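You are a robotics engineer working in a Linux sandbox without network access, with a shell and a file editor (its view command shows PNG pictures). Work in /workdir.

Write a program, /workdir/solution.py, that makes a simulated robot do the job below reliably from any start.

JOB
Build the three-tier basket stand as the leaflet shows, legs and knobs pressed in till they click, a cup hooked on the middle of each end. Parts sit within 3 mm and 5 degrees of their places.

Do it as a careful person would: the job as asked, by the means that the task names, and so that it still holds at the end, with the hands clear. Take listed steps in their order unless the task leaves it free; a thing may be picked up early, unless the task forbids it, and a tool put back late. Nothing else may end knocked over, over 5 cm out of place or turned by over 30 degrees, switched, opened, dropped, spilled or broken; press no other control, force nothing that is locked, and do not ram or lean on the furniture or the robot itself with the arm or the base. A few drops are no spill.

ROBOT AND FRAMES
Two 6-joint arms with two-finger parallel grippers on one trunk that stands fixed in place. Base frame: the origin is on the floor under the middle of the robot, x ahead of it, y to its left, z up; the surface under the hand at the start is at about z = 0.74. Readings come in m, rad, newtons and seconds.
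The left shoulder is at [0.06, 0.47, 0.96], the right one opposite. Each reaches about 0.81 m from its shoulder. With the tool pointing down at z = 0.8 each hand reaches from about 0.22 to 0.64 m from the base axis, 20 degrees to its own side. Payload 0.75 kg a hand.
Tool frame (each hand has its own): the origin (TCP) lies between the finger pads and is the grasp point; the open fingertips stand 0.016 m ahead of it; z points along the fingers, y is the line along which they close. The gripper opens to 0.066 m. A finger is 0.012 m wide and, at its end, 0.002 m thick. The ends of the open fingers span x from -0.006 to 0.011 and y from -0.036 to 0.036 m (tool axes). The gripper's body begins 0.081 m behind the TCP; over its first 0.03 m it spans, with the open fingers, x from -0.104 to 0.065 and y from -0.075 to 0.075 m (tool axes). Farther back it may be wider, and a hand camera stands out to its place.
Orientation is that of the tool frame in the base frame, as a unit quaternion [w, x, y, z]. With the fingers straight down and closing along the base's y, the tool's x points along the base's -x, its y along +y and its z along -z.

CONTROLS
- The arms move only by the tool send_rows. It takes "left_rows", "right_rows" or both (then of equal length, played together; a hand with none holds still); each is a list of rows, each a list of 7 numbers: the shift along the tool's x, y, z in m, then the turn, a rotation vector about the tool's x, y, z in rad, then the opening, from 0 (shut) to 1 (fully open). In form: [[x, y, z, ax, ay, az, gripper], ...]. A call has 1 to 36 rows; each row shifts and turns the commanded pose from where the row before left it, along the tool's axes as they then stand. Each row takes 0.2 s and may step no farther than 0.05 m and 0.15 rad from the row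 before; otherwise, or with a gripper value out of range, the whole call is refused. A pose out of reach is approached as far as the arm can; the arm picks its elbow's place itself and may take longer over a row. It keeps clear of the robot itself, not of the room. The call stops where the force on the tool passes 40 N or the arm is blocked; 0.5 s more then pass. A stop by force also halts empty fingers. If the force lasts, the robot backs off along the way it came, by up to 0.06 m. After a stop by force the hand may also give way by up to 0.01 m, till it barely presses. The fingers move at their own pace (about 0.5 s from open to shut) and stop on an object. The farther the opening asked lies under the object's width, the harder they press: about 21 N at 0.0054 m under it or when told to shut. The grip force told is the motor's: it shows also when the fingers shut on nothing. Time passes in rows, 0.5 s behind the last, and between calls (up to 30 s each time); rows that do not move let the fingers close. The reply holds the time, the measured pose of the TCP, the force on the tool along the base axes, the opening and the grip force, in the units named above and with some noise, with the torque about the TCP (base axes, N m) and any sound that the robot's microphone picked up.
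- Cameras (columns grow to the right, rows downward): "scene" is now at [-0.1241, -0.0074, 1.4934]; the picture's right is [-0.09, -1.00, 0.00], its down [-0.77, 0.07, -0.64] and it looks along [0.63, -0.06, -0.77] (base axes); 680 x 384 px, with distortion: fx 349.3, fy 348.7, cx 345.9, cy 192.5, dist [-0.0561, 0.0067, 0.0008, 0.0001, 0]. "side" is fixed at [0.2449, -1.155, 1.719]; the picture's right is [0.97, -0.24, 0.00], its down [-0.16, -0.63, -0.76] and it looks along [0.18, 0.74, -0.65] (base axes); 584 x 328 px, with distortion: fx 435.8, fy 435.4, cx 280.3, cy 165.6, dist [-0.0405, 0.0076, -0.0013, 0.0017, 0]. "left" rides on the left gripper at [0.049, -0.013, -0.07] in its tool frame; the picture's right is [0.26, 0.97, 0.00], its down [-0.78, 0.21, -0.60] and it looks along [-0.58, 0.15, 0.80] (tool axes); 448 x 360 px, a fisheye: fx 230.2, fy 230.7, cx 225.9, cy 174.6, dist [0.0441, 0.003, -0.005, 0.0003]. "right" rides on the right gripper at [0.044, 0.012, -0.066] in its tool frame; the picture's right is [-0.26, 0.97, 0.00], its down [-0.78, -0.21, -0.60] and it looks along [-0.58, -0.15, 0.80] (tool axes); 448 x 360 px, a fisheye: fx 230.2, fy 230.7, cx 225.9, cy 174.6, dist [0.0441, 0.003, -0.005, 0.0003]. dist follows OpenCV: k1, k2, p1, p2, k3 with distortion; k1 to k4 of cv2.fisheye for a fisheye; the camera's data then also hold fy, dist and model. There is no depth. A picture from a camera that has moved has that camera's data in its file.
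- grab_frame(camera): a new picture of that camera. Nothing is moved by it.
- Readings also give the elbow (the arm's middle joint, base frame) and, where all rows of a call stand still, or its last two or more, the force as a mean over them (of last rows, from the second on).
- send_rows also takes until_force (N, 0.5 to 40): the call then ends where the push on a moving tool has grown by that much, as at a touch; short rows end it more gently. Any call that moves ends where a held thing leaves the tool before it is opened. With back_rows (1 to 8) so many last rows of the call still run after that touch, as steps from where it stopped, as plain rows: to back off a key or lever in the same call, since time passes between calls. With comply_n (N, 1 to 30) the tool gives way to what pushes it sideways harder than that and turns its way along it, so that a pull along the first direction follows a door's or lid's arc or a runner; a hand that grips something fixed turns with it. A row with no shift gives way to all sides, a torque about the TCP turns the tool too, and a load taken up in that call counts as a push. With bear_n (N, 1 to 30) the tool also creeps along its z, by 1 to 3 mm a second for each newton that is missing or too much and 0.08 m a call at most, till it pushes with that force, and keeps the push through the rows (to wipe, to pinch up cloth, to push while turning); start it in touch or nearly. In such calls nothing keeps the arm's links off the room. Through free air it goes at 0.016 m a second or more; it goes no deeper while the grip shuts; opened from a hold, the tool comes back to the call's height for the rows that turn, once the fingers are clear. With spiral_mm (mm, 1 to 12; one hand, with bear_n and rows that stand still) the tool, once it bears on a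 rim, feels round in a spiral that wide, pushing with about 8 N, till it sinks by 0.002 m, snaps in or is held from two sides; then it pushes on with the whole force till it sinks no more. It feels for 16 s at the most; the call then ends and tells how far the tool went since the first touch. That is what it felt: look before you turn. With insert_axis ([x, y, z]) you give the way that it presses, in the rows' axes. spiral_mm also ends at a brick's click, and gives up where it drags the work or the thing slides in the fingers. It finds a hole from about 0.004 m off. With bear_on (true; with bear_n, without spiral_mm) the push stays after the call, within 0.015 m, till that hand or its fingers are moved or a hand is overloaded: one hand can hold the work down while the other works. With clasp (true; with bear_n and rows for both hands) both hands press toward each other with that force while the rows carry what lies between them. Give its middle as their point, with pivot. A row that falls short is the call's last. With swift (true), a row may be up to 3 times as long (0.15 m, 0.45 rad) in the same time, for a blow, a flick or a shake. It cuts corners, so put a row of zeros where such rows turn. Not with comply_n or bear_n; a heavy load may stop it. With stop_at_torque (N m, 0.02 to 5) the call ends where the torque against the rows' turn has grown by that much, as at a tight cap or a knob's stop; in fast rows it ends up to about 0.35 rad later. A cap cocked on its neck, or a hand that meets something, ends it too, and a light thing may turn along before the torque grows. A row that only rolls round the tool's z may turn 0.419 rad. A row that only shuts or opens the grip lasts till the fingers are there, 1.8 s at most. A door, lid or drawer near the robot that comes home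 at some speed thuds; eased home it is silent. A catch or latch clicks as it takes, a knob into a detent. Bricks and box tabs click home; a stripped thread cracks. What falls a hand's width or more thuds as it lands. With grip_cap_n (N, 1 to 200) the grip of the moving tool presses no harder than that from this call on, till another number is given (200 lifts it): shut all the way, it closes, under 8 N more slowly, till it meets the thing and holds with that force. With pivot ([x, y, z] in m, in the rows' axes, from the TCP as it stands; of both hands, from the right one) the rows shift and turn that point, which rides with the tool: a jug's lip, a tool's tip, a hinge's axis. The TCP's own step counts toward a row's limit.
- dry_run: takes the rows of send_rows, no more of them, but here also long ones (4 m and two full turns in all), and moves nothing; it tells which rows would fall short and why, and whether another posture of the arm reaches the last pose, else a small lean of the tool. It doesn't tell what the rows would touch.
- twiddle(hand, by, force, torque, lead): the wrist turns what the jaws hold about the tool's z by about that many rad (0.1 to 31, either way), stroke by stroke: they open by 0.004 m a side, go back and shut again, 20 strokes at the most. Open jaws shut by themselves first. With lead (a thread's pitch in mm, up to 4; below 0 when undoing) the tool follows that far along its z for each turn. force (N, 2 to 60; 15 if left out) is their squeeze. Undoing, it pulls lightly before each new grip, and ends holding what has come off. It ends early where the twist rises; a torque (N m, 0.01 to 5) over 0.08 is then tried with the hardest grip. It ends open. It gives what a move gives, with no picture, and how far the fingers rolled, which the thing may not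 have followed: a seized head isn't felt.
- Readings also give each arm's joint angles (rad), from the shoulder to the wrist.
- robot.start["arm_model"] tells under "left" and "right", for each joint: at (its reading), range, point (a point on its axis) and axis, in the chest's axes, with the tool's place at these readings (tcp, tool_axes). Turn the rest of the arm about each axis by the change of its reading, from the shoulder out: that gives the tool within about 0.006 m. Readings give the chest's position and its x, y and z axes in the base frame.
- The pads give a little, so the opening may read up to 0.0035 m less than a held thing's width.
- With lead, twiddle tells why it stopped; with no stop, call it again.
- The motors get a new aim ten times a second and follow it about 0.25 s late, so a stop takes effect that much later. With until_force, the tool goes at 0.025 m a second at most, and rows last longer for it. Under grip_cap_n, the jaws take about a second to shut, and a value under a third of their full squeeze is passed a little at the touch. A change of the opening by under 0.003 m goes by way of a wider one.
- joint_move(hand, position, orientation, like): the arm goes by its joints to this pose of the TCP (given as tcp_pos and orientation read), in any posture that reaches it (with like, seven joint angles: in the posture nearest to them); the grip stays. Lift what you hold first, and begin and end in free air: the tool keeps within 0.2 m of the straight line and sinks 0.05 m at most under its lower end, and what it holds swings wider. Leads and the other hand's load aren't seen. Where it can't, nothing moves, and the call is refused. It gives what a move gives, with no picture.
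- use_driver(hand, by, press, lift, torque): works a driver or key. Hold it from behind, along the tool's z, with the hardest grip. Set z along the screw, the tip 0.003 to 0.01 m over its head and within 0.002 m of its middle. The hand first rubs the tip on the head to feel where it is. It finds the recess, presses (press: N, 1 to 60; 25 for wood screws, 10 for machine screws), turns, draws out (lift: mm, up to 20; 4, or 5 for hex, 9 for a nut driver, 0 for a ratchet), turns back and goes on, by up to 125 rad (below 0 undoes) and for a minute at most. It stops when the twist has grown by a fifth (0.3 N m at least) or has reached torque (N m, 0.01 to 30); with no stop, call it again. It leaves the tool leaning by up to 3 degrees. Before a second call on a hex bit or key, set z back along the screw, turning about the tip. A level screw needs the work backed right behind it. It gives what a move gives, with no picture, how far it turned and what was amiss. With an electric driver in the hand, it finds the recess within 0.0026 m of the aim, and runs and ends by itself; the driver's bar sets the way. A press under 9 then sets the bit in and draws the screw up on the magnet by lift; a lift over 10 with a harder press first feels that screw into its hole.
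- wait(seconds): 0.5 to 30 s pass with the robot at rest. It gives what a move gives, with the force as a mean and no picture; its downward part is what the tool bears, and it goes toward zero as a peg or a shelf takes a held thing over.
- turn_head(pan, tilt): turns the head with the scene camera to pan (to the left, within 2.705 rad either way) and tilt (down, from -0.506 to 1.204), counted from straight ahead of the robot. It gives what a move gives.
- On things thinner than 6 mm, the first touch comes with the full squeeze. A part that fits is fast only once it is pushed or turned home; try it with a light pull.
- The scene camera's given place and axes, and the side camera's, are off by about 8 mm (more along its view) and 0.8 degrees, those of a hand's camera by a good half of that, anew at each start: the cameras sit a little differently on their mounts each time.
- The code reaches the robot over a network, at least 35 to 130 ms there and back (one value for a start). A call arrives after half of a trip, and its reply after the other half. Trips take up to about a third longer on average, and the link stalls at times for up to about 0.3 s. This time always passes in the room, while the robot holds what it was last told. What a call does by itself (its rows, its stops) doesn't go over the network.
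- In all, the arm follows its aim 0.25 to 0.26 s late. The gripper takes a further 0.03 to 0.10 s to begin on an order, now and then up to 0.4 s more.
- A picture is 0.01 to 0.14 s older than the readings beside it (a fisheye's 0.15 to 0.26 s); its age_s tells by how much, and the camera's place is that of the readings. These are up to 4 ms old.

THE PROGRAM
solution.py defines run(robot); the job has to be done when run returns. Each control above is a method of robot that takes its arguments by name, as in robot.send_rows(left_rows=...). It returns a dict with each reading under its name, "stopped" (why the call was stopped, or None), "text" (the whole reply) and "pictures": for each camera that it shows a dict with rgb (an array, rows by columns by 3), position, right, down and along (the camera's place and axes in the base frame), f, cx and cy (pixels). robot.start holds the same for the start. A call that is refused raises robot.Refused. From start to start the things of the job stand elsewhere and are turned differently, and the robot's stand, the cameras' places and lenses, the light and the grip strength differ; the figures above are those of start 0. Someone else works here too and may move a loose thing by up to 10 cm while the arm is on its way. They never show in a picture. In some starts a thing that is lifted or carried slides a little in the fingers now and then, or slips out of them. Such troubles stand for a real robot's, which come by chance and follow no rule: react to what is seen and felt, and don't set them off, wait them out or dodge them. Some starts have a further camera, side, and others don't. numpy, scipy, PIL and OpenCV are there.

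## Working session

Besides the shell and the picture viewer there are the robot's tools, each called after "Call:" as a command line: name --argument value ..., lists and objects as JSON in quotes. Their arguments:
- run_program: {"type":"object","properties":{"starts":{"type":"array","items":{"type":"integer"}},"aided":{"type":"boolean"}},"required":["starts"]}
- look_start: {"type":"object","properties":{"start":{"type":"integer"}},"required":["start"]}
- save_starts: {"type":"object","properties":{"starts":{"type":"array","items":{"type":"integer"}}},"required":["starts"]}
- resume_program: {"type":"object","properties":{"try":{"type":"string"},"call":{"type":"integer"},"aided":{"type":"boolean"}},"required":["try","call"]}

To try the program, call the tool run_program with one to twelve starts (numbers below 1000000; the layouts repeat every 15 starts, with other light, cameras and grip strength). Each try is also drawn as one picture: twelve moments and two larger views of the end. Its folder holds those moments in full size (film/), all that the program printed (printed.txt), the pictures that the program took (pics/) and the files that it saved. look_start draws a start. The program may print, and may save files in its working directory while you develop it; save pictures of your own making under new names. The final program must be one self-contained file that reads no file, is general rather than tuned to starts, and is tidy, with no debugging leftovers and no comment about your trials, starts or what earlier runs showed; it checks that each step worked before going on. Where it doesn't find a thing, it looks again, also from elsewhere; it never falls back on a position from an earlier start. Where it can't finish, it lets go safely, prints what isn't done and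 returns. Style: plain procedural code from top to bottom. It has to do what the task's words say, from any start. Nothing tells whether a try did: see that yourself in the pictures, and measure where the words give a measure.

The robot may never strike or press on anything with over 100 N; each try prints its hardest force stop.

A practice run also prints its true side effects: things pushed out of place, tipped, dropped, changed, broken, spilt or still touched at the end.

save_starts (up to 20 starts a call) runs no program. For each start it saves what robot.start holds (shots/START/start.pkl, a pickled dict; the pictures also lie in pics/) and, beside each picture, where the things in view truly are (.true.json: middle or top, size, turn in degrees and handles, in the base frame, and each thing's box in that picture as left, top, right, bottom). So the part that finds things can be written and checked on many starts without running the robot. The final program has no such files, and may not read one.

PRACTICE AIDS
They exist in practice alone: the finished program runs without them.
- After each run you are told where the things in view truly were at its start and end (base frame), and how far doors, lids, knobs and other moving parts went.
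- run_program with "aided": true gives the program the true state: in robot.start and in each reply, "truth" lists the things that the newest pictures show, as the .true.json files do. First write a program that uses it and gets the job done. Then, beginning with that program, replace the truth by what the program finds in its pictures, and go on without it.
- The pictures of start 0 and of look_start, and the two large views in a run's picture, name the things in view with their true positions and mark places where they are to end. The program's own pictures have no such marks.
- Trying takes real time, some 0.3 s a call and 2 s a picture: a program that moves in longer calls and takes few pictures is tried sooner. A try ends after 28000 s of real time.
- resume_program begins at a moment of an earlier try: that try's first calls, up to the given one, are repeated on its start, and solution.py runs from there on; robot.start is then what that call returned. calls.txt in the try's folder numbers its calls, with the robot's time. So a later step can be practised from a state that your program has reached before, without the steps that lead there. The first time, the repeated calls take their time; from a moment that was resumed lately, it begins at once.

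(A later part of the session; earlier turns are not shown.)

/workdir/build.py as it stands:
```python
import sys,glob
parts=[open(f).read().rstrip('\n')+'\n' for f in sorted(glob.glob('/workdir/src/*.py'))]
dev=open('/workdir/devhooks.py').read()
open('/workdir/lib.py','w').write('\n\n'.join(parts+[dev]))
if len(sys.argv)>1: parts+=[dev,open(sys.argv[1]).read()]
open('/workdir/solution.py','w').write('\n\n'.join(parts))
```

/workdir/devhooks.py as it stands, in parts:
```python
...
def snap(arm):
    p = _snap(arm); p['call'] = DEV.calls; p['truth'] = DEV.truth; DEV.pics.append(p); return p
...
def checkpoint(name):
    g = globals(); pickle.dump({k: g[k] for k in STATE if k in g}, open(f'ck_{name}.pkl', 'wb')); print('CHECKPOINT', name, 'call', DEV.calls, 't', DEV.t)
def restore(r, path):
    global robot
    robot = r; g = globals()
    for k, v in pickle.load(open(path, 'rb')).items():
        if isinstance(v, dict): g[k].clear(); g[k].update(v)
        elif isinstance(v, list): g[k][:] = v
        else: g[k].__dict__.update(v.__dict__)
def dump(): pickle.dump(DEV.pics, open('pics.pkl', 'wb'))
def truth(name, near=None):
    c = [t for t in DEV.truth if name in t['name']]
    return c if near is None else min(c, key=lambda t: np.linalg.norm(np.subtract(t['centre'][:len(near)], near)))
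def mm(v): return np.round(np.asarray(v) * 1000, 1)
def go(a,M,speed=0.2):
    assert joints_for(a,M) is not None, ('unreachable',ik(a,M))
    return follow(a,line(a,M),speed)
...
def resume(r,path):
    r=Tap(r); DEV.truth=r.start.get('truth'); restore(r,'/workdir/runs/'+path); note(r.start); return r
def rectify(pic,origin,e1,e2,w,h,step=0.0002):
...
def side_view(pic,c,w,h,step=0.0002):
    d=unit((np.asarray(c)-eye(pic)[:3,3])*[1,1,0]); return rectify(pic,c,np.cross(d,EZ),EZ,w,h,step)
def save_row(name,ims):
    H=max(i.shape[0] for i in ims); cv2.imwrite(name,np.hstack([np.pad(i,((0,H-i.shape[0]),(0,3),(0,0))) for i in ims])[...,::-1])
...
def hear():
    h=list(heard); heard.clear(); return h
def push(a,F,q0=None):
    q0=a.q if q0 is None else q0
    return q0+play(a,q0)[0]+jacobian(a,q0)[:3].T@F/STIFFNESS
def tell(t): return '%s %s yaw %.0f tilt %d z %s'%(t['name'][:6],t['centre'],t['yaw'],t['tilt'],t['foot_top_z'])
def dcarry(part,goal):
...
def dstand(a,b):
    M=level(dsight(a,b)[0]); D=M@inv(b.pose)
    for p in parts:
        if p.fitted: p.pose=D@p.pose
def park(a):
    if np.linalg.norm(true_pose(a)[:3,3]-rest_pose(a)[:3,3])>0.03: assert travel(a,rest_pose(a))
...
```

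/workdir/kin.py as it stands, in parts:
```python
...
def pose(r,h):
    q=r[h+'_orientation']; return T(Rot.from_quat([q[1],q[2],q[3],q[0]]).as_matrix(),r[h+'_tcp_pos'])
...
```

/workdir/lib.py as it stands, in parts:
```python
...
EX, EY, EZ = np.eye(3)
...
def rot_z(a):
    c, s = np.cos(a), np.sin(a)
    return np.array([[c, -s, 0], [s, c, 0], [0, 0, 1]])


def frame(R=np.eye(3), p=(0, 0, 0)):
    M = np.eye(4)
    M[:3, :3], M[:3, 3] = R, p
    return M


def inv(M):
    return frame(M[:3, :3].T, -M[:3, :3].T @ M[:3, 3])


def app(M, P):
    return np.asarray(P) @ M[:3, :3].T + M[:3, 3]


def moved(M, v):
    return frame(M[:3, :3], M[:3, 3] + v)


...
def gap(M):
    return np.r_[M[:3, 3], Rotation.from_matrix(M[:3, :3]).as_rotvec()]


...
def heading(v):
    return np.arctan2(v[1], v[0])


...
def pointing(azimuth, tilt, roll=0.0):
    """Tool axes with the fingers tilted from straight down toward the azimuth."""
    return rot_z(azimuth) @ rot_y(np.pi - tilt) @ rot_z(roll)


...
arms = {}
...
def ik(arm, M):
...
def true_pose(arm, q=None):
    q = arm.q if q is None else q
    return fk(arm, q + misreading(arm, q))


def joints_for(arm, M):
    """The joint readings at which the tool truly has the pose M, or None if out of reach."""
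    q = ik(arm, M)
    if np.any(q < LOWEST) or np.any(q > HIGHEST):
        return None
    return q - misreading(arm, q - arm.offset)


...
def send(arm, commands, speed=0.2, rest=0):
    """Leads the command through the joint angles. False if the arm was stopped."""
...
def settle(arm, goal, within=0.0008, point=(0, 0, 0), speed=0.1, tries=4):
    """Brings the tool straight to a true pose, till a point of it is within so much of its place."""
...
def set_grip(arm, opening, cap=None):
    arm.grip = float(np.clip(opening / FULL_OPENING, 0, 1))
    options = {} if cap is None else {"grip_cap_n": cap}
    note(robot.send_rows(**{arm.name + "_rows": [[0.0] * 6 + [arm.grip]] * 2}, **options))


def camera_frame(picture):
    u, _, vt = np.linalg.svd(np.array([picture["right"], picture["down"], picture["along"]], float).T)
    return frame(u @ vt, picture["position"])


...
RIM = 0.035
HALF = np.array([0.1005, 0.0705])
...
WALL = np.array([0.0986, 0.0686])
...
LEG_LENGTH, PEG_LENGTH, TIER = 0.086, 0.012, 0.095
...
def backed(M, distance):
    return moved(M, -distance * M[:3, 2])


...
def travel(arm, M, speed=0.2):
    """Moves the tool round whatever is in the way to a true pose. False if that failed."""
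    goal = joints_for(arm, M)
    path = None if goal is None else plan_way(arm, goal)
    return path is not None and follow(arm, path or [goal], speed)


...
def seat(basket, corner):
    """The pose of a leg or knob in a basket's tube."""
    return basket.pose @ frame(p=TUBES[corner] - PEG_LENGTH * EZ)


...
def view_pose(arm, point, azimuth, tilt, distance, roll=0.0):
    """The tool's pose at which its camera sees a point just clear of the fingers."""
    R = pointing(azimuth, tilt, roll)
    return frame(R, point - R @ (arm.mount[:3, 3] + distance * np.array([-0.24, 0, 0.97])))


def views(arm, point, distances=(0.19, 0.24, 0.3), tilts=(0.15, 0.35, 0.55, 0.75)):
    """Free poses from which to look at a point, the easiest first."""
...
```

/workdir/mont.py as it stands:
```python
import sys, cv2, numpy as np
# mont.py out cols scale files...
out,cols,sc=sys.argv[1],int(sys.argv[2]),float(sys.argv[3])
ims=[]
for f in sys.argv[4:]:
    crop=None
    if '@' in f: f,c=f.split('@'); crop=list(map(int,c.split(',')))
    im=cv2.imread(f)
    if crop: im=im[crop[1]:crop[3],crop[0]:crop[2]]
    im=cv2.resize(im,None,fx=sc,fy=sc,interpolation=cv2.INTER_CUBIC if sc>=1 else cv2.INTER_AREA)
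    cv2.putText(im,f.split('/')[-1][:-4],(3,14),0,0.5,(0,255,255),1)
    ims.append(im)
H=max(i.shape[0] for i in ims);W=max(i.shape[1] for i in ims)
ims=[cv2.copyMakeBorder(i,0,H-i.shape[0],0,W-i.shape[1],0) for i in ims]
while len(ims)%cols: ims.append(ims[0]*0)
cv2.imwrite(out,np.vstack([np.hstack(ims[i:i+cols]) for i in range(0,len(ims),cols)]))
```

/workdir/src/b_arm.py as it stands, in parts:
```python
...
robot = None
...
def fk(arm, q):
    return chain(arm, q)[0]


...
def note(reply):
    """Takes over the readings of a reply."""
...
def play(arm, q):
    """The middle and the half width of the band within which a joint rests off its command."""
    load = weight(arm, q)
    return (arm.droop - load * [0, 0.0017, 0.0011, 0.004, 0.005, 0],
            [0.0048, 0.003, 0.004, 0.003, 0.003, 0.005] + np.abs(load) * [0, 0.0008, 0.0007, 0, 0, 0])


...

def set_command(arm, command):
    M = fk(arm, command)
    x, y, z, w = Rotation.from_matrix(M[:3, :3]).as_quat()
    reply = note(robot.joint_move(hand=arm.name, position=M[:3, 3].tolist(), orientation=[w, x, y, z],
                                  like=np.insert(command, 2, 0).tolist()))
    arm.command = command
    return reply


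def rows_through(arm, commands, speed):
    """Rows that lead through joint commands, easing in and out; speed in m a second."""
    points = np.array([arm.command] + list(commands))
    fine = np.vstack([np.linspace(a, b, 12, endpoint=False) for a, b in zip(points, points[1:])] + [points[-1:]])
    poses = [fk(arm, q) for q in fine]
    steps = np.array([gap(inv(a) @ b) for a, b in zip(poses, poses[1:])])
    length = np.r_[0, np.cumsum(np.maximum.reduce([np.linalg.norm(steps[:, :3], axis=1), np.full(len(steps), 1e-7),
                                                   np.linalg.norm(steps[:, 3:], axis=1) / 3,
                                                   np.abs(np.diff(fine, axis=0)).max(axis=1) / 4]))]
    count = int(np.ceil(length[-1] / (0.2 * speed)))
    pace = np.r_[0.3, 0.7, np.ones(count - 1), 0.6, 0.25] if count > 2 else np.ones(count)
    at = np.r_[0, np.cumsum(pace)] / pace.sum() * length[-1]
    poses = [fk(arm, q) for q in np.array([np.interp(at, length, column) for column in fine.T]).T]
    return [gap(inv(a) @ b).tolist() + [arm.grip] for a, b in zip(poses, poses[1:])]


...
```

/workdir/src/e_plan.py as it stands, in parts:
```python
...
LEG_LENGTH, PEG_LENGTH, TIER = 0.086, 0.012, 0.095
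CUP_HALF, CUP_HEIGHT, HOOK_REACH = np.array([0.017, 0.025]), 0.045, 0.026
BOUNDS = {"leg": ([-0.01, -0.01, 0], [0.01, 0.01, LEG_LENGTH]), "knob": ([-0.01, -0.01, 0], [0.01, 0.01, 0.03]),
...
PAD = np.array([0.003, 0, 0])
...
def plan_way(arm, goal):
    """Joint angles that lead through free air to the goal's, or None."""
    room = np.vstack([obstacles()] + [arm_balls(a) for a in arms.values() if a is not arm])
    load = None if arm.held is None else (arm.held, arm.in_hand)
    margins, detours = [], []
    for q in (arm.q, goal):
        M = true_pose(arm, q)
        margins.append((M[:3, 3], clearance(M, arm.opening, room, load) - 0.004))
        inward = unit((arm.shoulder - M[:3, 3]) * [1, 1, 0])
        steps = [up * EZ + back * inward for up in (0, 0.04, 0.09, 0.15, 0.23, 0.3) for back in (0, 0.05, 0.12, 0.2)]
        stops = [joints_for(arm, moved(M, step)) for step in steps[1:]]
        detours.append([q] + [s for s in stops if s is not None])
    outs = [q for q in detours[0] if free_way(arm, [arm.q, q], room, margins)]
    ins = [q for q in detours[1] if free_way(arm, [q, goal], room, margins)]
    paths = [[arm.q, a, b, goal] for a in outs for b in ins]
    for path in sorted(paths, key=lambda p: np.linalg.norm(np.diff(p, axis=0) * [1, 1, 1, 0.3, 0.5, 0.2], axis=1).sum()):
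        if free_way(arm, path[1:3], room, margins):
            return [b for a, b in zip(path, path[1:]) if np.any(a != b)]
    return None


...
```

Call:
resume_program --try "013_start0" --call 172 --aided true

```text
start 0: the program crashed; ended at 410 s after 96 calls; force stops 0; side effects: none; picture: runs/014_start0/film.png
truly, at the start (base frame, m): yellow tier basket middle [0.403, 0.241, 0.766], turned -47.0 degrees; green tier basket middle [0.41, -0.365, 0.766], turned -90.0 degrees; hook-on cup middle [0.508, -0.568, 0.762], turned -168.0 degrees; hook-on cup middle [0.662, 0.276, 0.762], turned -15.0 degrees; push-in leg middle [0.565, 0.035, 0.793], turned -90.0 degrees; push-in leg middle [0.565, 0.082, 0.793], turned -90.0 degrees; push-in leg middle [0.565, 0.129, 0.793], turned -90.0 degrees; push-in leg middle [0.565, 0.176, 0.793], turned -90.0 degrees; push-in leg middle [0.565, -0.255, 0.793], turned -90.0 degrees; push-in leg middle [0.565, -0.302, 0.793], turned -90.0 degrees; push-in leg middle [0.565, -0.349, 0.793], turned -90.0 degrees; push-in leg middle [0.565, -0.396, 0.793], turned -90.0 degrees; corner knob middle [0.597, -0.101, 0.764], turned -159.0 degrees; corner knob middle [0.311, -0.243, 0.764], turned -24.0 degrees; corner knob middle [0.448, 0.022, 0.764], turned -152.0 degrees; corner knob middle [0.401, -0.062, 0.764], turned 9.0 degrees
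truly, at the end (base frame, m): yellow tier basket middle [0.498, -0.116, 0.862], turned -87.0 degrees; green tier basket middle [0.41, -0.365, 0.766], turned -90.0 degrees; hook-on cup middle [0.508, -0.568, 0.762], turned -168.0 degrees; hook-on cup middle [0.662, 0.276, 0.762], turned -15.0 degrees; push-in leg middle [0.433, -0.029, 0.815], turned -87.0 degrees; push-in leg middle [0.554, -0.023, 0.91], turned -156.0 degrees; push-in leg middle [0.433, -0.029, 0.91], turned -171.0 degrees; push-in leg middle [0.565, 0.176, 0.793], turned -90.0 degrees; push-in leg middle [0.554, -0.023, 0.815], turned 5.0 degrees; push-in leg middle [0.563, -0.204, 0.815], turned 17.0 degrees; push-in leg middle [0.442, -0.21, 0.815], turned -6.0 degrees; push-in leg middle [0.563, -0.203, 0.91], turned -75.0 degrees; corner knob middle [0.311, -0.243, 0.764], turned -24.0 degrees; corner knob middle [0.448, 0.022, 0.764], turned -152.0 degrees; corner knob middle [0.401, -0.062, 0.764], turned 9.0 degrees; basket stand work board middle [0.46, -0.11, 0.751], turned -90.0 degrees
[]
sight yellow [105, 1, 13] [ 1.   0.4 -1.1  1.3 -2.6 -5.5]
5 [ 1.3  1.  22.2] [-1.5 -1.3  7.5] [] | 10 [ 1.2  0.9 22.1] [-0.6  0.2 10.4] [] | 15 [ 1.2  0.8 22. ] [ 2.3  2.3 15. ] [] | 20 [ 1.1  0.9 21.9] [ 2.7  2.8 19.4] [] | 25 [ 1.1  0.9 21.8] [ 4.7  4.3 23.8] [] | yellow [0.502, -0.125, 0.862] yaw -88 tilt 0 z [0.844, 0.879]
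plan left cost 1.34 tilt 0.80 [ 0.8  0.9  1.2 -1.   0.7  1.5] [ 0.8  0.9  0.9  0.1  0.6 -0.1] 0.1s
opening 0.0118
sight yellow [52, 1, 4] [-0.7 -0.2  1.3  3.3  1.5 -1.1]
[ 1.5 -2.2  9.2] [ 1.5 -0.9  2.9] [] | 4 [ 0.7 -0.6  8.4] 2.7 [] | 7 [-2.   2.6 -0.1] 3.7 [] | 10 [-0.8  5.5 -0.9] 8.4 ['snap'] | 13 [-0.9  8.2 -0.9] 12.6 [] | push-i [0.558, -0.026, 0.91] yaw -154 tilt 0 z [0.867, 0.953]
plan right cost 0.21 tilt 0.30 [ 0.1  0.6  1.6  0.   0.6 -0. ] [ 0.5  0.6  1.2 -0.   1.1  0.1] 0.1s
opening 0.0147
sight yellow [89, 1, 7] [-3.   1.5 -0.7  0.  -2.1 47.1]
[0.4 0.6 4.6] [0.7 0.5 1. ] [] | 4 [-0.7 -0.   4.1] 0.5 [] | 7 [-3.1 -1.5  1.8] 1.8 [] | 10 [-4.1 -2.2  0.9] 6.2 ['snap'] | 13 [-3.9 -2.6  0.7] 8.7 [] | push-i [0.567, -0.21, 0.91] yaw -75 tilt 0 z [0.867, 0.953]
plan left cost 0.72 tilt 0.60 [ 0.8  1.   0.9 -0.6  1.1  1.5] [ 0.9  0.6  1.2  0.   0.7 -0.1] 0.1s
opening 0.0133
sight yellow [55, 0, 4] [  0.8  -2.7   0.7   2.5  -4.3 -25.4]
[ 2.6 -2.9  7.1] [0.3 0.  5.1] [] | 4 [ 2.  -1.7  5.6] 1.6 [] | 7 [-0.5  1.4 -1.6] 4.6 ['snap'] | 10 [ 0.   2.3 -2. ] 10.4 [] | 13 [ 0.4  2.7 -2.1] 14.7 [] | push-i [0.433, -0.029, 0.91] yaw -171 tilt 0 z [0.867, 0.953]
Traceback (most recent call last):
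  File "solution.py", line 916, in run
    for c,leg in zip((1,3,0,2),(legs[0],legs[3],legs[1],legs[2])): dinsert(leg,yellow,c)
                                                                   ~~~~~~~^^^^^^^^^^^^^^
  File "solution.py", line 895, in dinsert
    p=dcarry(part,seat(b,c)); a=p.arm; old=seat(b,c); dstand(a,b); T=seat(b,c)@inv(old)@p.target; H=T@inv(a.in_hand); tip=a.in_hand[:3,3]
  File "solution.py", line 875, in dcarry
    t0=time.process_time(); p=plan_carry(part,goal); a=p.arm; G=p.source@p.grasp.pose
                                                       ^^^^^
AttributeError: 'NoneType' object has no attribute 'arm'
```

```bash
cd /workdir
cat > exp8.py <<'EOF'
def run(r):
    r=resume(r,'013_start0/ck_pressed.pkl')
    pink,yellow,green=parts[:3]; a=arms['left']; b=arms['right']
    send(a,[push(a,0*EZ)],0.03,rest=1); set_grip(a,0.026); yellow.pose=moved(pink.pose,TIER*EZ); a.held=None
    go(a,backed(true_pose(a),0.05),0.1); park(a)
    for p in parts: p.fitted=p is pink or p.pose[2,3]>0.76
    dstand(b,yellow); checkpoint('yellow')
    knob=[p for p in parts if p.kind=='knob'][1]; cup=[p for p in parts if p.kind=='cup'][0]
    cup.pose=cup.pose@frame(rot_z(np.pi),[-0.0045,0,0])
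    for part,goal in((knob,seat(yellow,2)),(cup,yellow.pose@frame(rot_z(np.pi),[0.1005+0.018,0,-0.007]))):
        p=dcarry(part,goal); print(p.grasp.pose)
        if p.arm is not b: print('left arm');
        h=p.arm; o=a if h is b else b
        # show the part to the other hand's camera
        R=true_pose(h)[:3,:3]; pose=true_pose(h)@h.in_hand
        for turn in (0,0.8) if part is cup else (0,):
            T=frame(rot_z(turn+(0 if part is cup else heading(pose[:3,0]))),[0.36,-0.02,0.96]); assert travel(h,T@inv(h.in_hand))
            c=T[:3,3]+0.02*EZ
            for tilt in (1.25,0.5):
                M=view_pose(o,c,-np.pi/2+0.2,tilt,0.15); print(ik(o,M))
                if travel(o,M): pic=snap(o); pic['part']=true_pose(h)@h.in_hand; pic['true']=truth(part.kind,c); print(tell(pic['true']))
            snap(h); park(o)
        H=p.target@inv(h.in_hand); tip=h.in_hand[:3,3]; T=p.target
        assert travel(h,moved(H,0.03*EZ)); settle(h,moved(H,0.018*EZ),point=tip); snap(h); checkpoint(part.kind)
        if part is cup: break
        q=joints_for(h,moved(H,-0.001*EZ)); go(h,moved(H,0.001*EZ),0.03); print(mm(app(true_pose(h),tip)-T[:3,3]),h.force,hear(),end=' | ')
        for F in(4,7,10,13):
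            send(h,[push(h,-F*EZ,q)],0.03,rest=1); print(F,mm(app(true_pose(h),tip)-T[:3,3]),h.force[2],hear(),end=' | ')
        send(h,[push(h,0*EZ)],0.03,rest=1)
        set_grip(h,p.grasp.opening); h.held=None; part.pose=T; part.fitted=True; go(h,backed(true_pose(h),0.05),0.1); snap(h); print(tell(truth(part.kind,T[:3,3])))
    dump()
EOF
python3 build.py exp8.py
```

```text
(no output)
```

Call:
resume_program --try "013_start0" --call 172 --aided true

```text
start 0: the program crashed; ended at 301 s after 21 calls; force stops 0; side effects: tr knob1 is still touched; picture: runs/015_start0/film.png
truly, at the start (base frame, m): yellow tier basket middle [0.403, 0.241, 0.766], turned -47.0 degrees; green tier basket middle [0.41, -0.365, 0.766], turned -90.0 degrees; hook-on cup middle [0.508, -0.568, 0.762], turned -168.0 degrees; hook-on cup middle [0.662, 0.276, 0.762], turned -15.0 degrees; push-in leg middle [0.565, 0.035, 0.793], turned -90.0 degrees; push-in leg middle [0.565, 0.082, 0.793], turned -90.0 degrees; push-in leg middle [0.565, 0.129, 0.793], turned -90.0 degrees; push-in leg middle [0.565, 0.176, 0.793], turned -90.0 degrees; push-in leg middle [0.565, -0.255, 0.793], turned -90.0 degrees; push-in leg middle [0.565, -0.302, 0.793], turned -90.0 degrees; push-in leg middle [0.565, -0.349, 0.793], turned -90.0 degrees; push-in leg middle [0.565, -0.396, 0.793], turned -90.0 degrees; corner knob middle [0.597, -0.101, 0.764], turned -159.0 degrees; corner knob middle [0.311, -0.243, 0.764], turned -24.0 degrees; corner knob middle [0.448, 0.022, 0.764], turned -152.0 degrees; corner knob middle [0.401, -0.062, 0.764], turned 9.0 degrees
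truly, at the end (base frame, m): yellow tier basket middle [0.503, -0.124, 0.862], turned -88.0 degrees; green tier basket middle [0.41, -0.365, 0.766], turned -90.0 degrees; hook-on cup middle [0.508, -0.568, 0.762], turned -168.0 degrees; hook-on cup middle [0.662, 0.276, 0.762], turned -15.0 degrees; push-in leg middle [0.44, -0.035, 0.815], turned -88.0 degrees; push-in leg middle [0.565, 0.082, 0.793], turned -90.0 degrees; push-in leg middle [0.565, 0.129, 0.793], turned -90.0 degrees; push-in leg middle [0.565, 0.176, 0.793], turned -90.0 degrees; push-in leg middle [0.561, -0.032, 0.815], turned 3.0 degrees; push-in leg middle [0.566, -0.213, 0.815], turned 16.0 degrees; push-in leg middle [0.445, -0.216, 0.815], turned -7.0 degrees; push-in leg middle [0.565, -0.396, 0.793], turned -90.0 degrees; corner knob middle [0.597, -0.101, 0.764], turned -158.0 degrees; corner knob middle [0.384, -0.025, 1.02], turned -27.0 degrees; corner knob middle [0.448, 0.022, 0.764], turned -152.0 degrees; corner knob middle [0.401, -0.062, 0.764], turned 9.0 degrees
sight yellow [104, 1, 12] [ 1.   0.4 -0.9  1.1 -2.1 -3.5]
CHECKPOINT yellow call 6 t 275.7
plan right cost 0.77 tilt 0.00 [ 0.7  0.4  2.1  0.   0.6 -0.8] [ 0.6  0.4  1.5  0.   1.2 -1.4] 0.4s
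opening 0.0181
[[-1.  0.  0.  0.]
 [ 0.  1.  0.  0.]
 [-0.  0. -1.  0.]
 [ 0.  0.  0.  1.]]
[ 0.7  0.1  2.1  1.9  0.7 -2.2]
corner [0.363, -0.02, 0.975] yaw -24 tilt 2 z [0.96, 0.991]
[ 0.9  0.3  1.2  0.2  1.1 -0.5]
The left arm was stopped: stopped in row 10 (left hand): the arm was blocked; the commanded pose is now the measured one
Traceback (most recent call last):
  File "solution.py", line 924, in run
    if travel(o,M): pic=snap(o); pic['part']=true_pose(h)@h.in_hand; pic['true']=truth(part.kind,c); print(tell(pic['true']))
       ~~~~~~^^^^^
  File "solution.py", line 779, in travel
    return path is not None and follow(arm, path or [goal], speed)
                                ~~~~~~^^^^^^^^^^^^^^^^^^^^^^^^^^^^
  File "solution.py", line 245, in follow
    if not send(arm, [command_for(arm, b, a) for a, b in zip(path, path[1:])], speed, rest=1):
           ~~~~^^^^^^^^^^^^^^^^^^^^^^^^^^^^^^^^^^^^^^^^^^^^^^^^^^^^^^^^^^^^^^^^^^^^^^^^^^^^^^
  File "solution.py", line 236, in send
    set_command(arm, arm.q + play(arm, arm.q)[0])
    ~~~~~~~~~~~^^^^^^^^^^^^^^^^^^^^^^^^^^^^^^^^^^
  File "solution.py", line 207, in set_command
    reply = note(robot.joint_move(hand=arm.name, position=M[:3, 3].tolist(), orientation=[w, x, y, z],
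                 ~~~~~~~~~~~~~~~~^^^^^^^^^^^^^^^^^^^^^^^^^^^^^^^^^^^^^^^^^^^^^^^^^^^^^^^^^^^^^^^^^^^^^
  File "solution.py", line 821, in g
    DEV.calls += 1; r = f(**k)
                        ~^^^^^
Refused: it found no way there; nothing moved
```

```bash
cd /workdir && ls runs/015_start0/film; python3 mont.py tmp/m.png 2 1.2 $(ls runs/015_start0/film/*.png | tail -3) $(ls runs/015_start0/pics/*_left.png | tail -1)
```

```text
00_262s.png
01_262s.png
02_276s.png
03_276s.png
04_276s.png
05_276s.png
06_293s.png
07_293s.png
08_293s.png
09_293s.png
10_301s.png
11_301s.png
```

View /workdir/tmp/m.png

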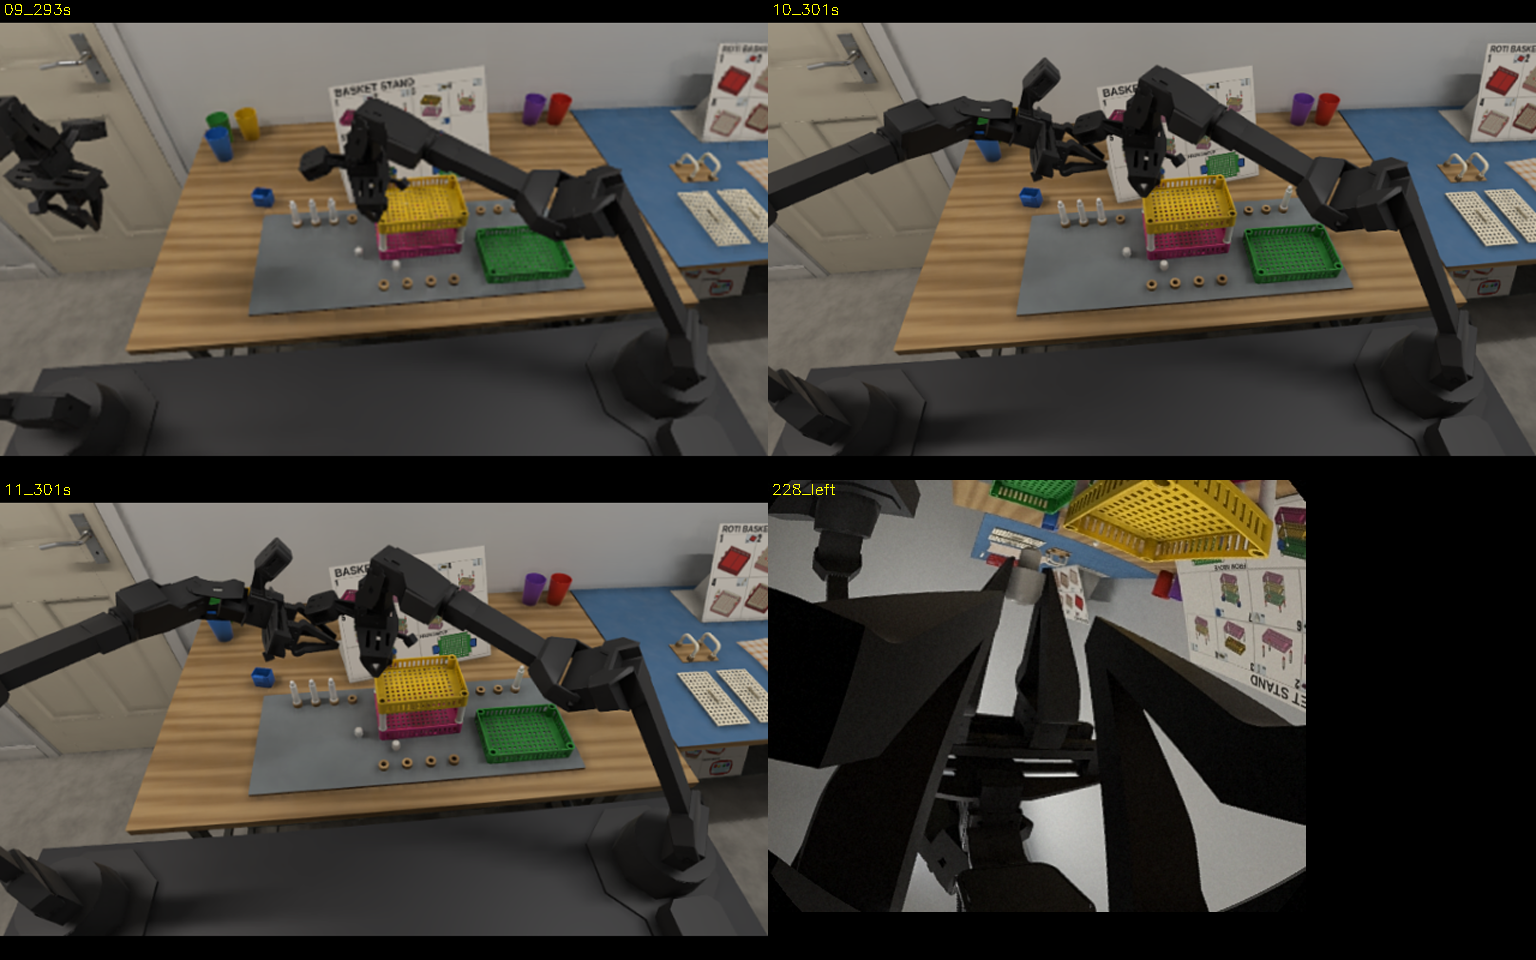

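```bash
cd /workdir && python3 - <<'EOF'
s=open('/workdir/src/b_arm.py').read()
old=s[s.index('def set_command'):s.index('def rows_through')]
new='''def reset_command(arm):
    """Gives the arm a known command, about where it stands."""
    arm.command = arm.q + play(arm, arm.q)[0]
    M = fk(arm, arm.command)
    x, y, z, w = Rotation.from_matrix(M[:3, :3]).as_quat()
    try:
        note(robot.joint_move(hand=arm.name, position=M[:3, 3].tolist(), orientation=[w, x, y, z],
                              like=np.insert(arm.command, 2, 0).tolist()))
    except robot.Refused:
        arm.command = arm.q


'''
s=s.replace(old,new).replace("set_command(arm, arm.q + play(arm, arm.q)[0])","reset_command(arm)")
open('/workdir/src/b_arm.py','w').write(s)
s=open('/workdir/src/e_plan.py').read()
s=s.replace('''    outs = [q for q''','''    if margins[1][1] < -0.004:
        return None
    outs = [q for q''')
open('/workdir/src/e_plan.py','w').write(s)
EOF
cat > exp8.py <<'EOF'
def run(r):
    r=resume(r,'015_start0/ck_yellow.pkl')
    pink,yellow,green=parts[:3]; a=arms['left']; b=arms['right']
    knob=[p for p in parts if p.kind=='knob'][1]; cup=[p for p in parts if p.kind=='cup'][0]
    cup.pose=cup.pose@frame(rot_z(np.pi),[-0.0045,0,0])
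    set_grip(b,0.066)
    for part,az,tilt,d in((knob,0.7,0.5,0.15),(cup,0.2,0.75,0.14),(cup,1.2,0.7,0.14),(cup,-1.36,0.7,0.14),(cup,0.2,-0.2,0.15)):
        M=view_pose(b,part.pose[:3,3]+0.025*EZ,az,tilt,d); print(ik(b,M),travel(b,M)); snap(b)
    for part,goal in((knob,seat(yellow,2)),(cup,yellow.pose@frame(rot_z(np.pi),[-0.1005-0.018,0,-0.007])@frame(rot_z(0)))):
        print(mm(goal))
        p=dcarry(part,goal); h=p.arm
        H=p.target@inv(h.in_hand); tip=h.in_hand[:3,3]; T=p.target
        assert travel(h,moved(H,0.03*EZ)); settle(h,moved(H,0.018*EZ),point=tip); snap(h); checkpoint(part.kind)
        if part is cup: break
        q=joints_for(h,moved(H,-0.001*EZ)); go(h,moved(H,0.001*EZ),0.03); print(mm(app(true_pose(h),tip)-T[:3,3]),h.force,hear(),end=' | ')
        for F in(4,7,10,13):
            send(h,[push(h,-F*EZ,q)],0.03,rest=1); print(F,mm(app(true_pose(h),tip)-T[:3,3]),h.force[2],hear(),end=' | ')
        send(h,[push(h,0*EZ)],0.03,rest=1)
        set_grip(h,p.grasp.opening); h.held=None; part.pose=T; part.fitted=True; go(h,backed(true_pose(h),0.05),0.1); snap(h); print(tell(truth(part.kind,T[:3,3])))
    dump()
EOF
python3 build.py exp8.py
```

```text
(no output)
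```

Call:
resume_program --try "015_start0" --call 178 --aided true

```text
start 0: the program crashed; ended at 328 s after 32 calls; force stops 0; side effects: none; picture: runs/016_start0/film.png
truly, at the start (base frame, m): yellow tier basket middle [0.403, 0.241, 0.766], turned -47.0 degrees; green tier basket middle [0.41, -0.365, 0.766], turned -90.0 degrees; hook-on cup middle [0.508, -0.568, 0.762], turned -168.0 degrees; hook-on cup middle [0.662, 0.276, 0.762], turned -15.0 degrees; push-in leg middle [0.565, 0.035, 0.793], turned -90.0 degrees; push-in leg middle [0.565, 0.082, 0.793], turned -90.0 degrees; push-in leg middle [0.565, 0.129, 0.793], turned -90.0 degrees; push-in leg middle [0.565, 0.176, 0.793], turned -90.0 degrees; push-in leg middle [0.565, -0.255, 0.793], turned -90.0 degrees; push-in leg middle [0.565, -0.302, 0.793], turned -90.0 degrees; push-in leg middle [0.565, -0.349, 0.793], turned -90.0 degrees; push-in leg middle [0.565, -0.396, 0.793], turned -90.0 degrees; corner knob middle [0.597, -0.101, 0.764], turned -159.0 degrees; corner knob middle [0.311, -0.243, 0.764], turned -24.0 degrees; corner knob middle [0.448, 0.022, 0.764], turned -152.0 degrees; corner knob middle [0.401, -0.062, 0.764], turned 9.0 degrees
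truly, at the end (base frame, m): yellow tier basket middle [0.503, -0.125, 0.862], turned -89.0 degrees; green tier basket middle [0.41, -0.365, 0.766], turned -90.0 degrees; hook-on cup middle [0.508, -0.568, 0.762], turned -168.0 degrees; hook-on cup middle [0.662, 0.276, 0.762], turned -15.0 degrees; push-in leg middle [0.44, -0.036, 0.815], turned -88.0 degrees; push-in leg middle [0.565, 0.082, 0.793], turned -90.0 degrees; push-in leg middle [0.565, 0.129, 0.793], turned -90.0 degrees; push-in leg middle [0.565, 0.176, 0.793], turned -90.0 degrees; push-in leg middle [0.565, -0.214, 0.815], turned 15.0 degrees; push-in leg middle [0.444, -0.217, 0.815], turned -7.0 degrees; push-in leg middle [0.565, -0.396, 0.793], turned -90.0 degrees; corner knob middle [0.445, -0.217, 0.882], turned 3.0 degrees; corner knob middle [0.448, 0.022, 0.764], turned -152.0 degrees; corner knob middle [0.401, -0.062, 0.764], turned 9.0 degrees; pink tier basket middle [0.502, -0.125, 0.766], turned -89.0 degrees; basket stand work board middle [0.46, -0.11, 0.751], turned -90.0 degrees
[ 0.7  0.   2.6  0.1  0.1 -0.1] False
[-0.4  0.4  2.2  1.7  0.4 -2.3] True
[-0.5  0.7  1.5  0.8  1.2 -2.1] True
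[ 0.1  0.5  1.9 -0.9  0.9  2.1] True
[-0.2  0.8  1.2 -0.1  1.4 -0.4] True
[[  38.3  999.3    0.   441.8]
 [-999.3   38.3    0.  -216.7]
 [   0.     0.  1000.   866.5]
 [   0.     0.     0.  1000. ]]
plan right cost 0.77 tilt 0.00 [ 0.7  0.4  2.1  0.   0.6 -0.8] [ 0.6  0.4  1.5  0.   1.2 -1.4] 0.3s
opening 0.0184
CHECKPOINT knob call 23 t 316.4
[1.5 2.6 4.1] [ 1.3 -0.2  7.4] [] | 4 [1.1 1.2 4.2] 7.5 [] | 7 [0.9 1.1 4.2] 11.0 [] | 10 [0.3 0.5 4. ] 11.8 [] | 13 [0.6 0.8 3.9] 15.9 [] | corner [0.445, -0.217, 0.882] yaw 3 tilt 0 z [0.867, 0.897]
[[ -38.3 -999.3    0.   494.7]
 [ 999.3  -38.3    0.    -5. ]
 [   0.     0.  1000.   836.5]
 [   0.     0.     0.  1000. ]]
Traceback (most recent call last):
  File "solution.py", line 919, in run
    p=dcarry(part,goal); h=p.arm
  File "solution.py", line 880, in dcarry
    t0=time.process_time(); p=plan_carry(part,goal); a=p.arm; G=p.source@p.grasp.pose
                                                       ^^^^^
AttributeError: 'NoneType' object has no attribute 'arm'
```

```bash
cd /workdir && ls runs/016_start0/pics/*_right.png | tail -9; python3 mont.py tmp/m.png 4 1.0 $(ls runs/016_start0/pics/*_right.png | tail -8)
```

```text
runs/016_start0/pics/217_right.png
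runs/016_start0/pics/219_right.png
runs/016_start0/pics/221_right.png
runs/016_start0/pics/224_right.png
runs/016_start0/pics/226_right.png
runs/016_start0/pics/229_right.png
runs/016_start0/pics/235_right.png
runs/016_start0/pics/240_right.png
runs/016_start0/pics/250_right.png
```

View /workdir/tmp/m.png

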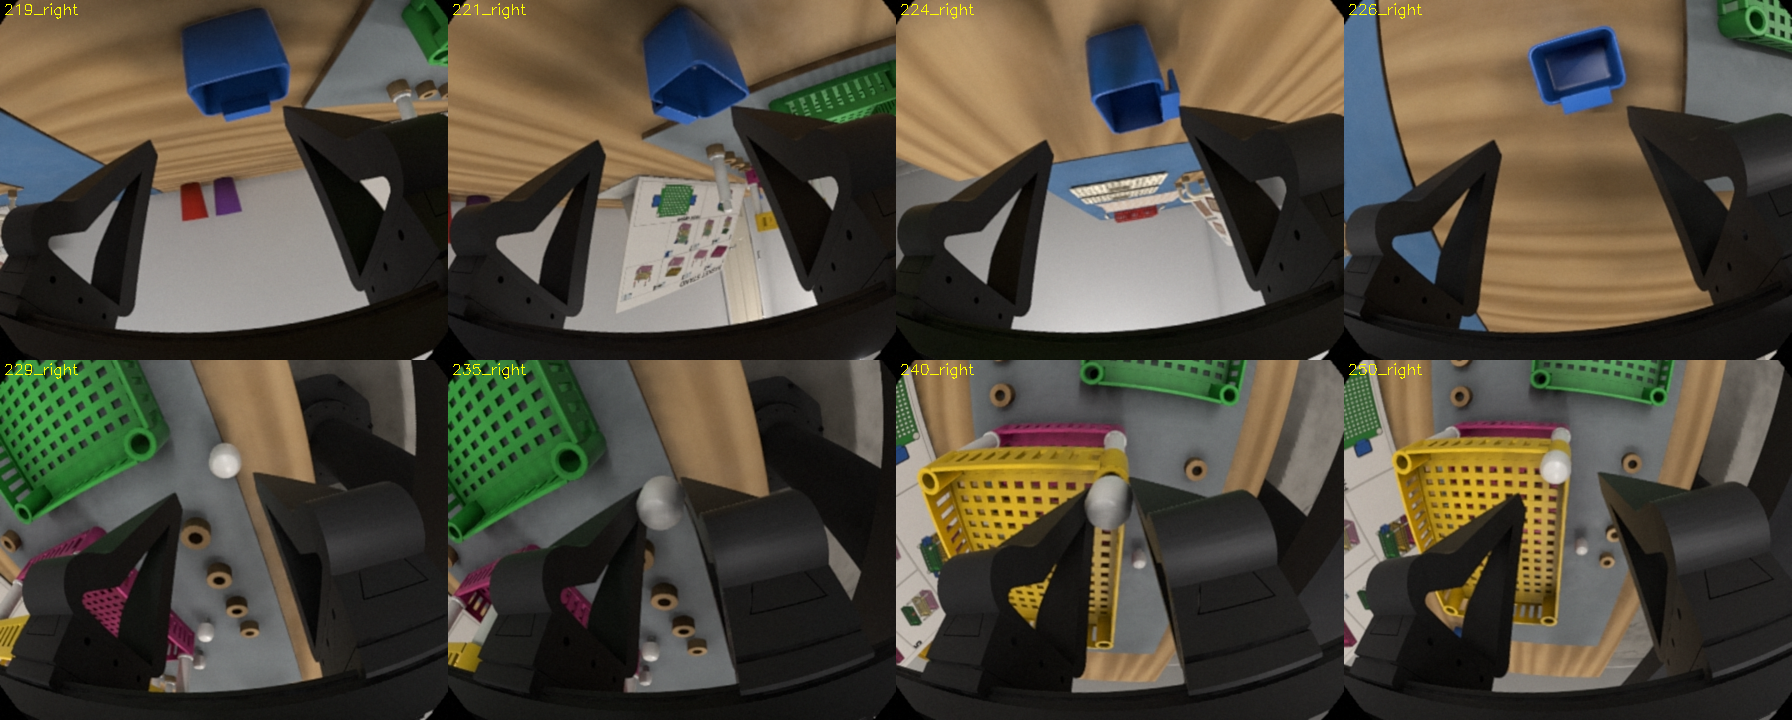

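```bash
cd /workdir && cat >> devhooks.py <<'EOF'
def loadpic(path):
    import json
    d=json.load(open(path[:-4]+'.json')); p=dict(d); p['rgb']=cv2.imread(path)[...,::-1].copy(); h=path[:-4].split('_')[-1]; p['file']=path
    if h in arms: p.update(hand=h,q=ik(arms[h],camera_frame(p)@inv(arms[h].stated_mount)))
    return p
EOF
python3 build.py; cat runs/016_start0/pics/219_right.json; cat > an1.py <<'EOF'
from lib import *
restore(None,'runs/016_start0/ck_knob.pkl')
L=lambda n,r=16:loadpic('runs/%03d_start0/pics/%03d_right.png'%(r,n))
c=np.array([0.508,-0.5665,0.785]); R=rot_z(np.radians(12)); ex,ey=R[:,0],R[:,1]
ims=[rectify(L(226),c,ex,ey,0.035,0.035,0.00016),rectify(L(71,9),c,ex,ey,0.035,0.035,0.00016),
rectify(L(224),c+0.0125*ey-0.02*EZ,ex,EZ,0.035,0.035,0.00016),rectify(L(219),c-0.0215*ex-0.02*EZ,-ey,EZ,0.035,0.035,0.00016)]
save_row('tmp/m.png',ims)
ims=[side_view(loadpic('runs/012_start0/pics/143_left.png'),[0.446,0.0235,0.764],0.018,0.025,0.0001),side_view(loadpic('runs/012_start0/pics/094_right.png'),[0.597,-0.0995,0.764],0.018,0.025,0.0001),side_view(loadpic('runs/015_start0/pics/228_left.png'),[0.362,-0.018,0.975],0.018,0.025,0.0001)]
save_row('tmp/m2.png',ims)
EOF
python3 an1.py
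```

```text
{"position": [0.4174, -0.6015, 0.833], "right": [0.0056, 0.9888, 0.1493], "down": [0.1756, -0.148, 0.9733], "along": [0.9845, 0.0207, -0.1744], "f": 230.2, "cx": 225.9, "cy": 174.6, "fy": 230.7, "dist": [0.0441, 0.003, -0.005, 0.0003], "model": "fisheye", "age_s": 0.213}
```

View /workdir/tmp/m.png

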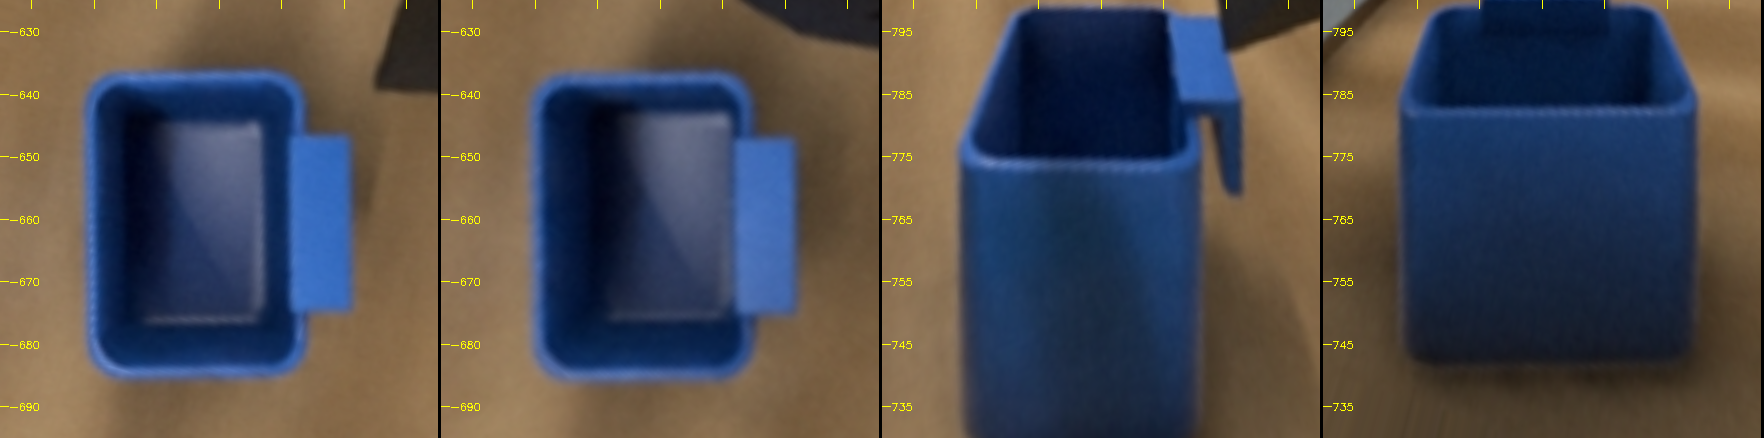

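View /workdir/tmp/m2.png

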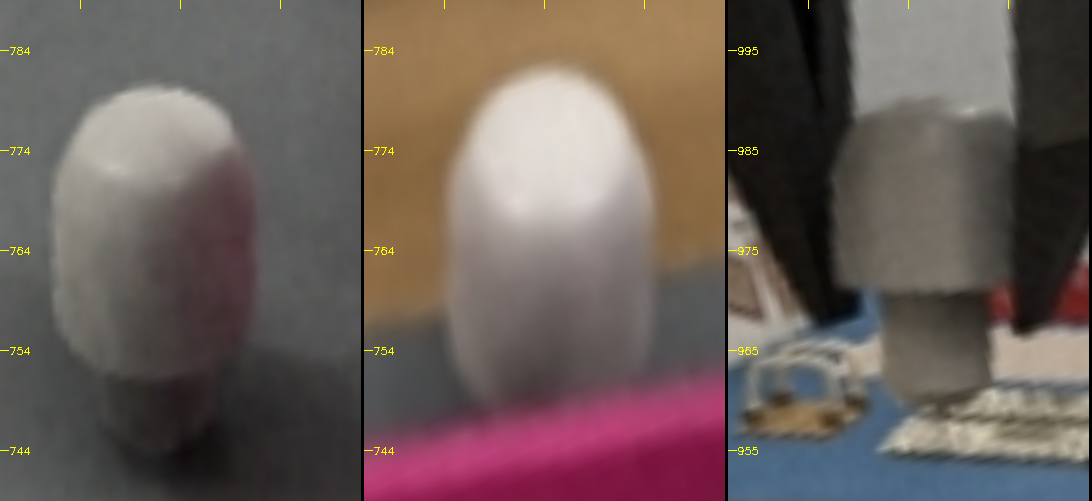

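```bash
cd /workdir
python3 - <<'EOF'
s=open('/workdir/src/e_plan.py').read()
s=s.replace("np.array([0.017, 0.025]), 0.045, 0.026","np.array([0.0175, 0.025]), 0.045, 0.0255")
old=s[s.index('PAD = '):s.index('SPINS')]
new='''PAD, FINGERTIP = np.array([0.003, 0, 0]), np.array([0.004, 0, 0.0095])


def hold(point, azimuth, tilt, opening, cost, at=PAD):
    """A grasp: the tool's pose in the part's frame, and the opening with which to come and go."""
    R = pointing(azimuth, tilt)
    return SimpleNamespace(pose=frame(R, point - R @ at), opening=opening, cost=cost)


ACROSS, ALONG = (-np.pi / 2, np.pi / 2), (0, np.pi)
GRASPS = {
    "leg": [hold(0.052 * EZ, 0, t, 0.034, abs(t - 0.5)) for t in np.arange(0.2, 1.11, 0.1)],
    "knob": [hold(0.0197 * EZ, 0, t, 0.038, 0.5 * abs(t - 0.4), FINGERTIP) for t in np.arange(0, 0.81, 0.1)],
    "basket": [hold([x, s * WALL[1], 0.027], a, t, 0.026, 6 * abs(x) + 0.3 * t)
               for x in (-0.05, -0.025, 0, 0.025, 0.05) for s in (-1, 1) for a in ALONG for t in (0, 0.2, 0.4, 0.6)]
    + [hold([s * WALL[0], y, 0.027], a, t, 0.026, 0.3 + 6 * abs(y) + 0.3 * t)
       for y in (-0.02, 0, 0.02) for s in (-1, 1) for a in ACROSS for t in (0, 0.2, 0.4, 0.6)],
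    "cup": [hold([0, 0, 0.033], a, t, 0.066, 0.3 * t) for a in ALONG for t in (0, 0.2, 0.4, 0.6, 0.8)]
    + [hold([0.004, 0, 0.036], a, t, 0.06, 0.3 + 0.3 * t, FINGERTIP) for a in ACROSS for t in (0, 0.2, 0.4, 0.6, 0.8)],
}
'''
s=s.replace(old,new)
s+='''

def hanger(basket, end):
    """The pose of a cup that hangs on the middle of a basket's end."""
    return basket.pose @ frame(rot_z(np.pi * (end > 0)), [end * (HALF[0] + CUP_HALF[0] + 0.0005), 0, RIM - 0.0428])
'''
open('/workdir/src/e_plan.py','w').write(s)
EOF
cat >> devhooks.py <<'EOF'
def run(r):
    try: test(r)
    finally: dump()
EOF
cat > exp9.py <<'EOF'
def test(r):
    r=resume(r,'015_start0/ck_yellow.pkl')
    pink,yellow,green=parts[:3]; a=arms['left']; b=arms['right']
    cup=[p for p in parts if p.kind=='cup'][0]
    cup.pose=cup.pose@frame(rot_z(np.pi),[-0.0045,0,0])
    full=GRASPS['cup']
    for trial,gs in enumerate((full[10:],full[:10])):
        GRASPS['cup']=gs
        p=dcarry(cup,hanger(yellow,1)); h=p.arm; print(p.grasp.pose)
        if trial==0: dstand(h,yellow)
        T=hanger(yellow,1); H=T@inv(h.in_hand); tip=app(h.in_hand,[0.02,0,0.035]); out=-T[:3,0]
        assert travel(h,moved(H,0.02*EZ+0.012*out)); snap(h); settle(h,moved(H,0.017*EZ-0.001*out),point=tip); snap(h); print(tell(truth('cup',T[:3,3])),tell(truth('yellow')[0]))
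        for z in(0.011,0.005,0):
            go(h,moved(H,z*EZ),0.03); print(mm(gap(inv(T)@true_pose(h)@h.in_hand)),h.force,hear(),tell(truth('cup',T[:3,3])))
        snap(h); set_grip(h,p.grasp.opening); h.held=None; cup.pose=T; go(h,backed(true_pose(h),0.05),0.1); snap(h); print(tell(truth('cup',T[:3,3])),tell(truth('yellow')[0]),hear())
        for M in views(h,T[:3,3]+0.03*EZ)[:1]: travel(h,M); snap(h)
EOF
python3 build.py exp9.py
```

```text
(no output)
```

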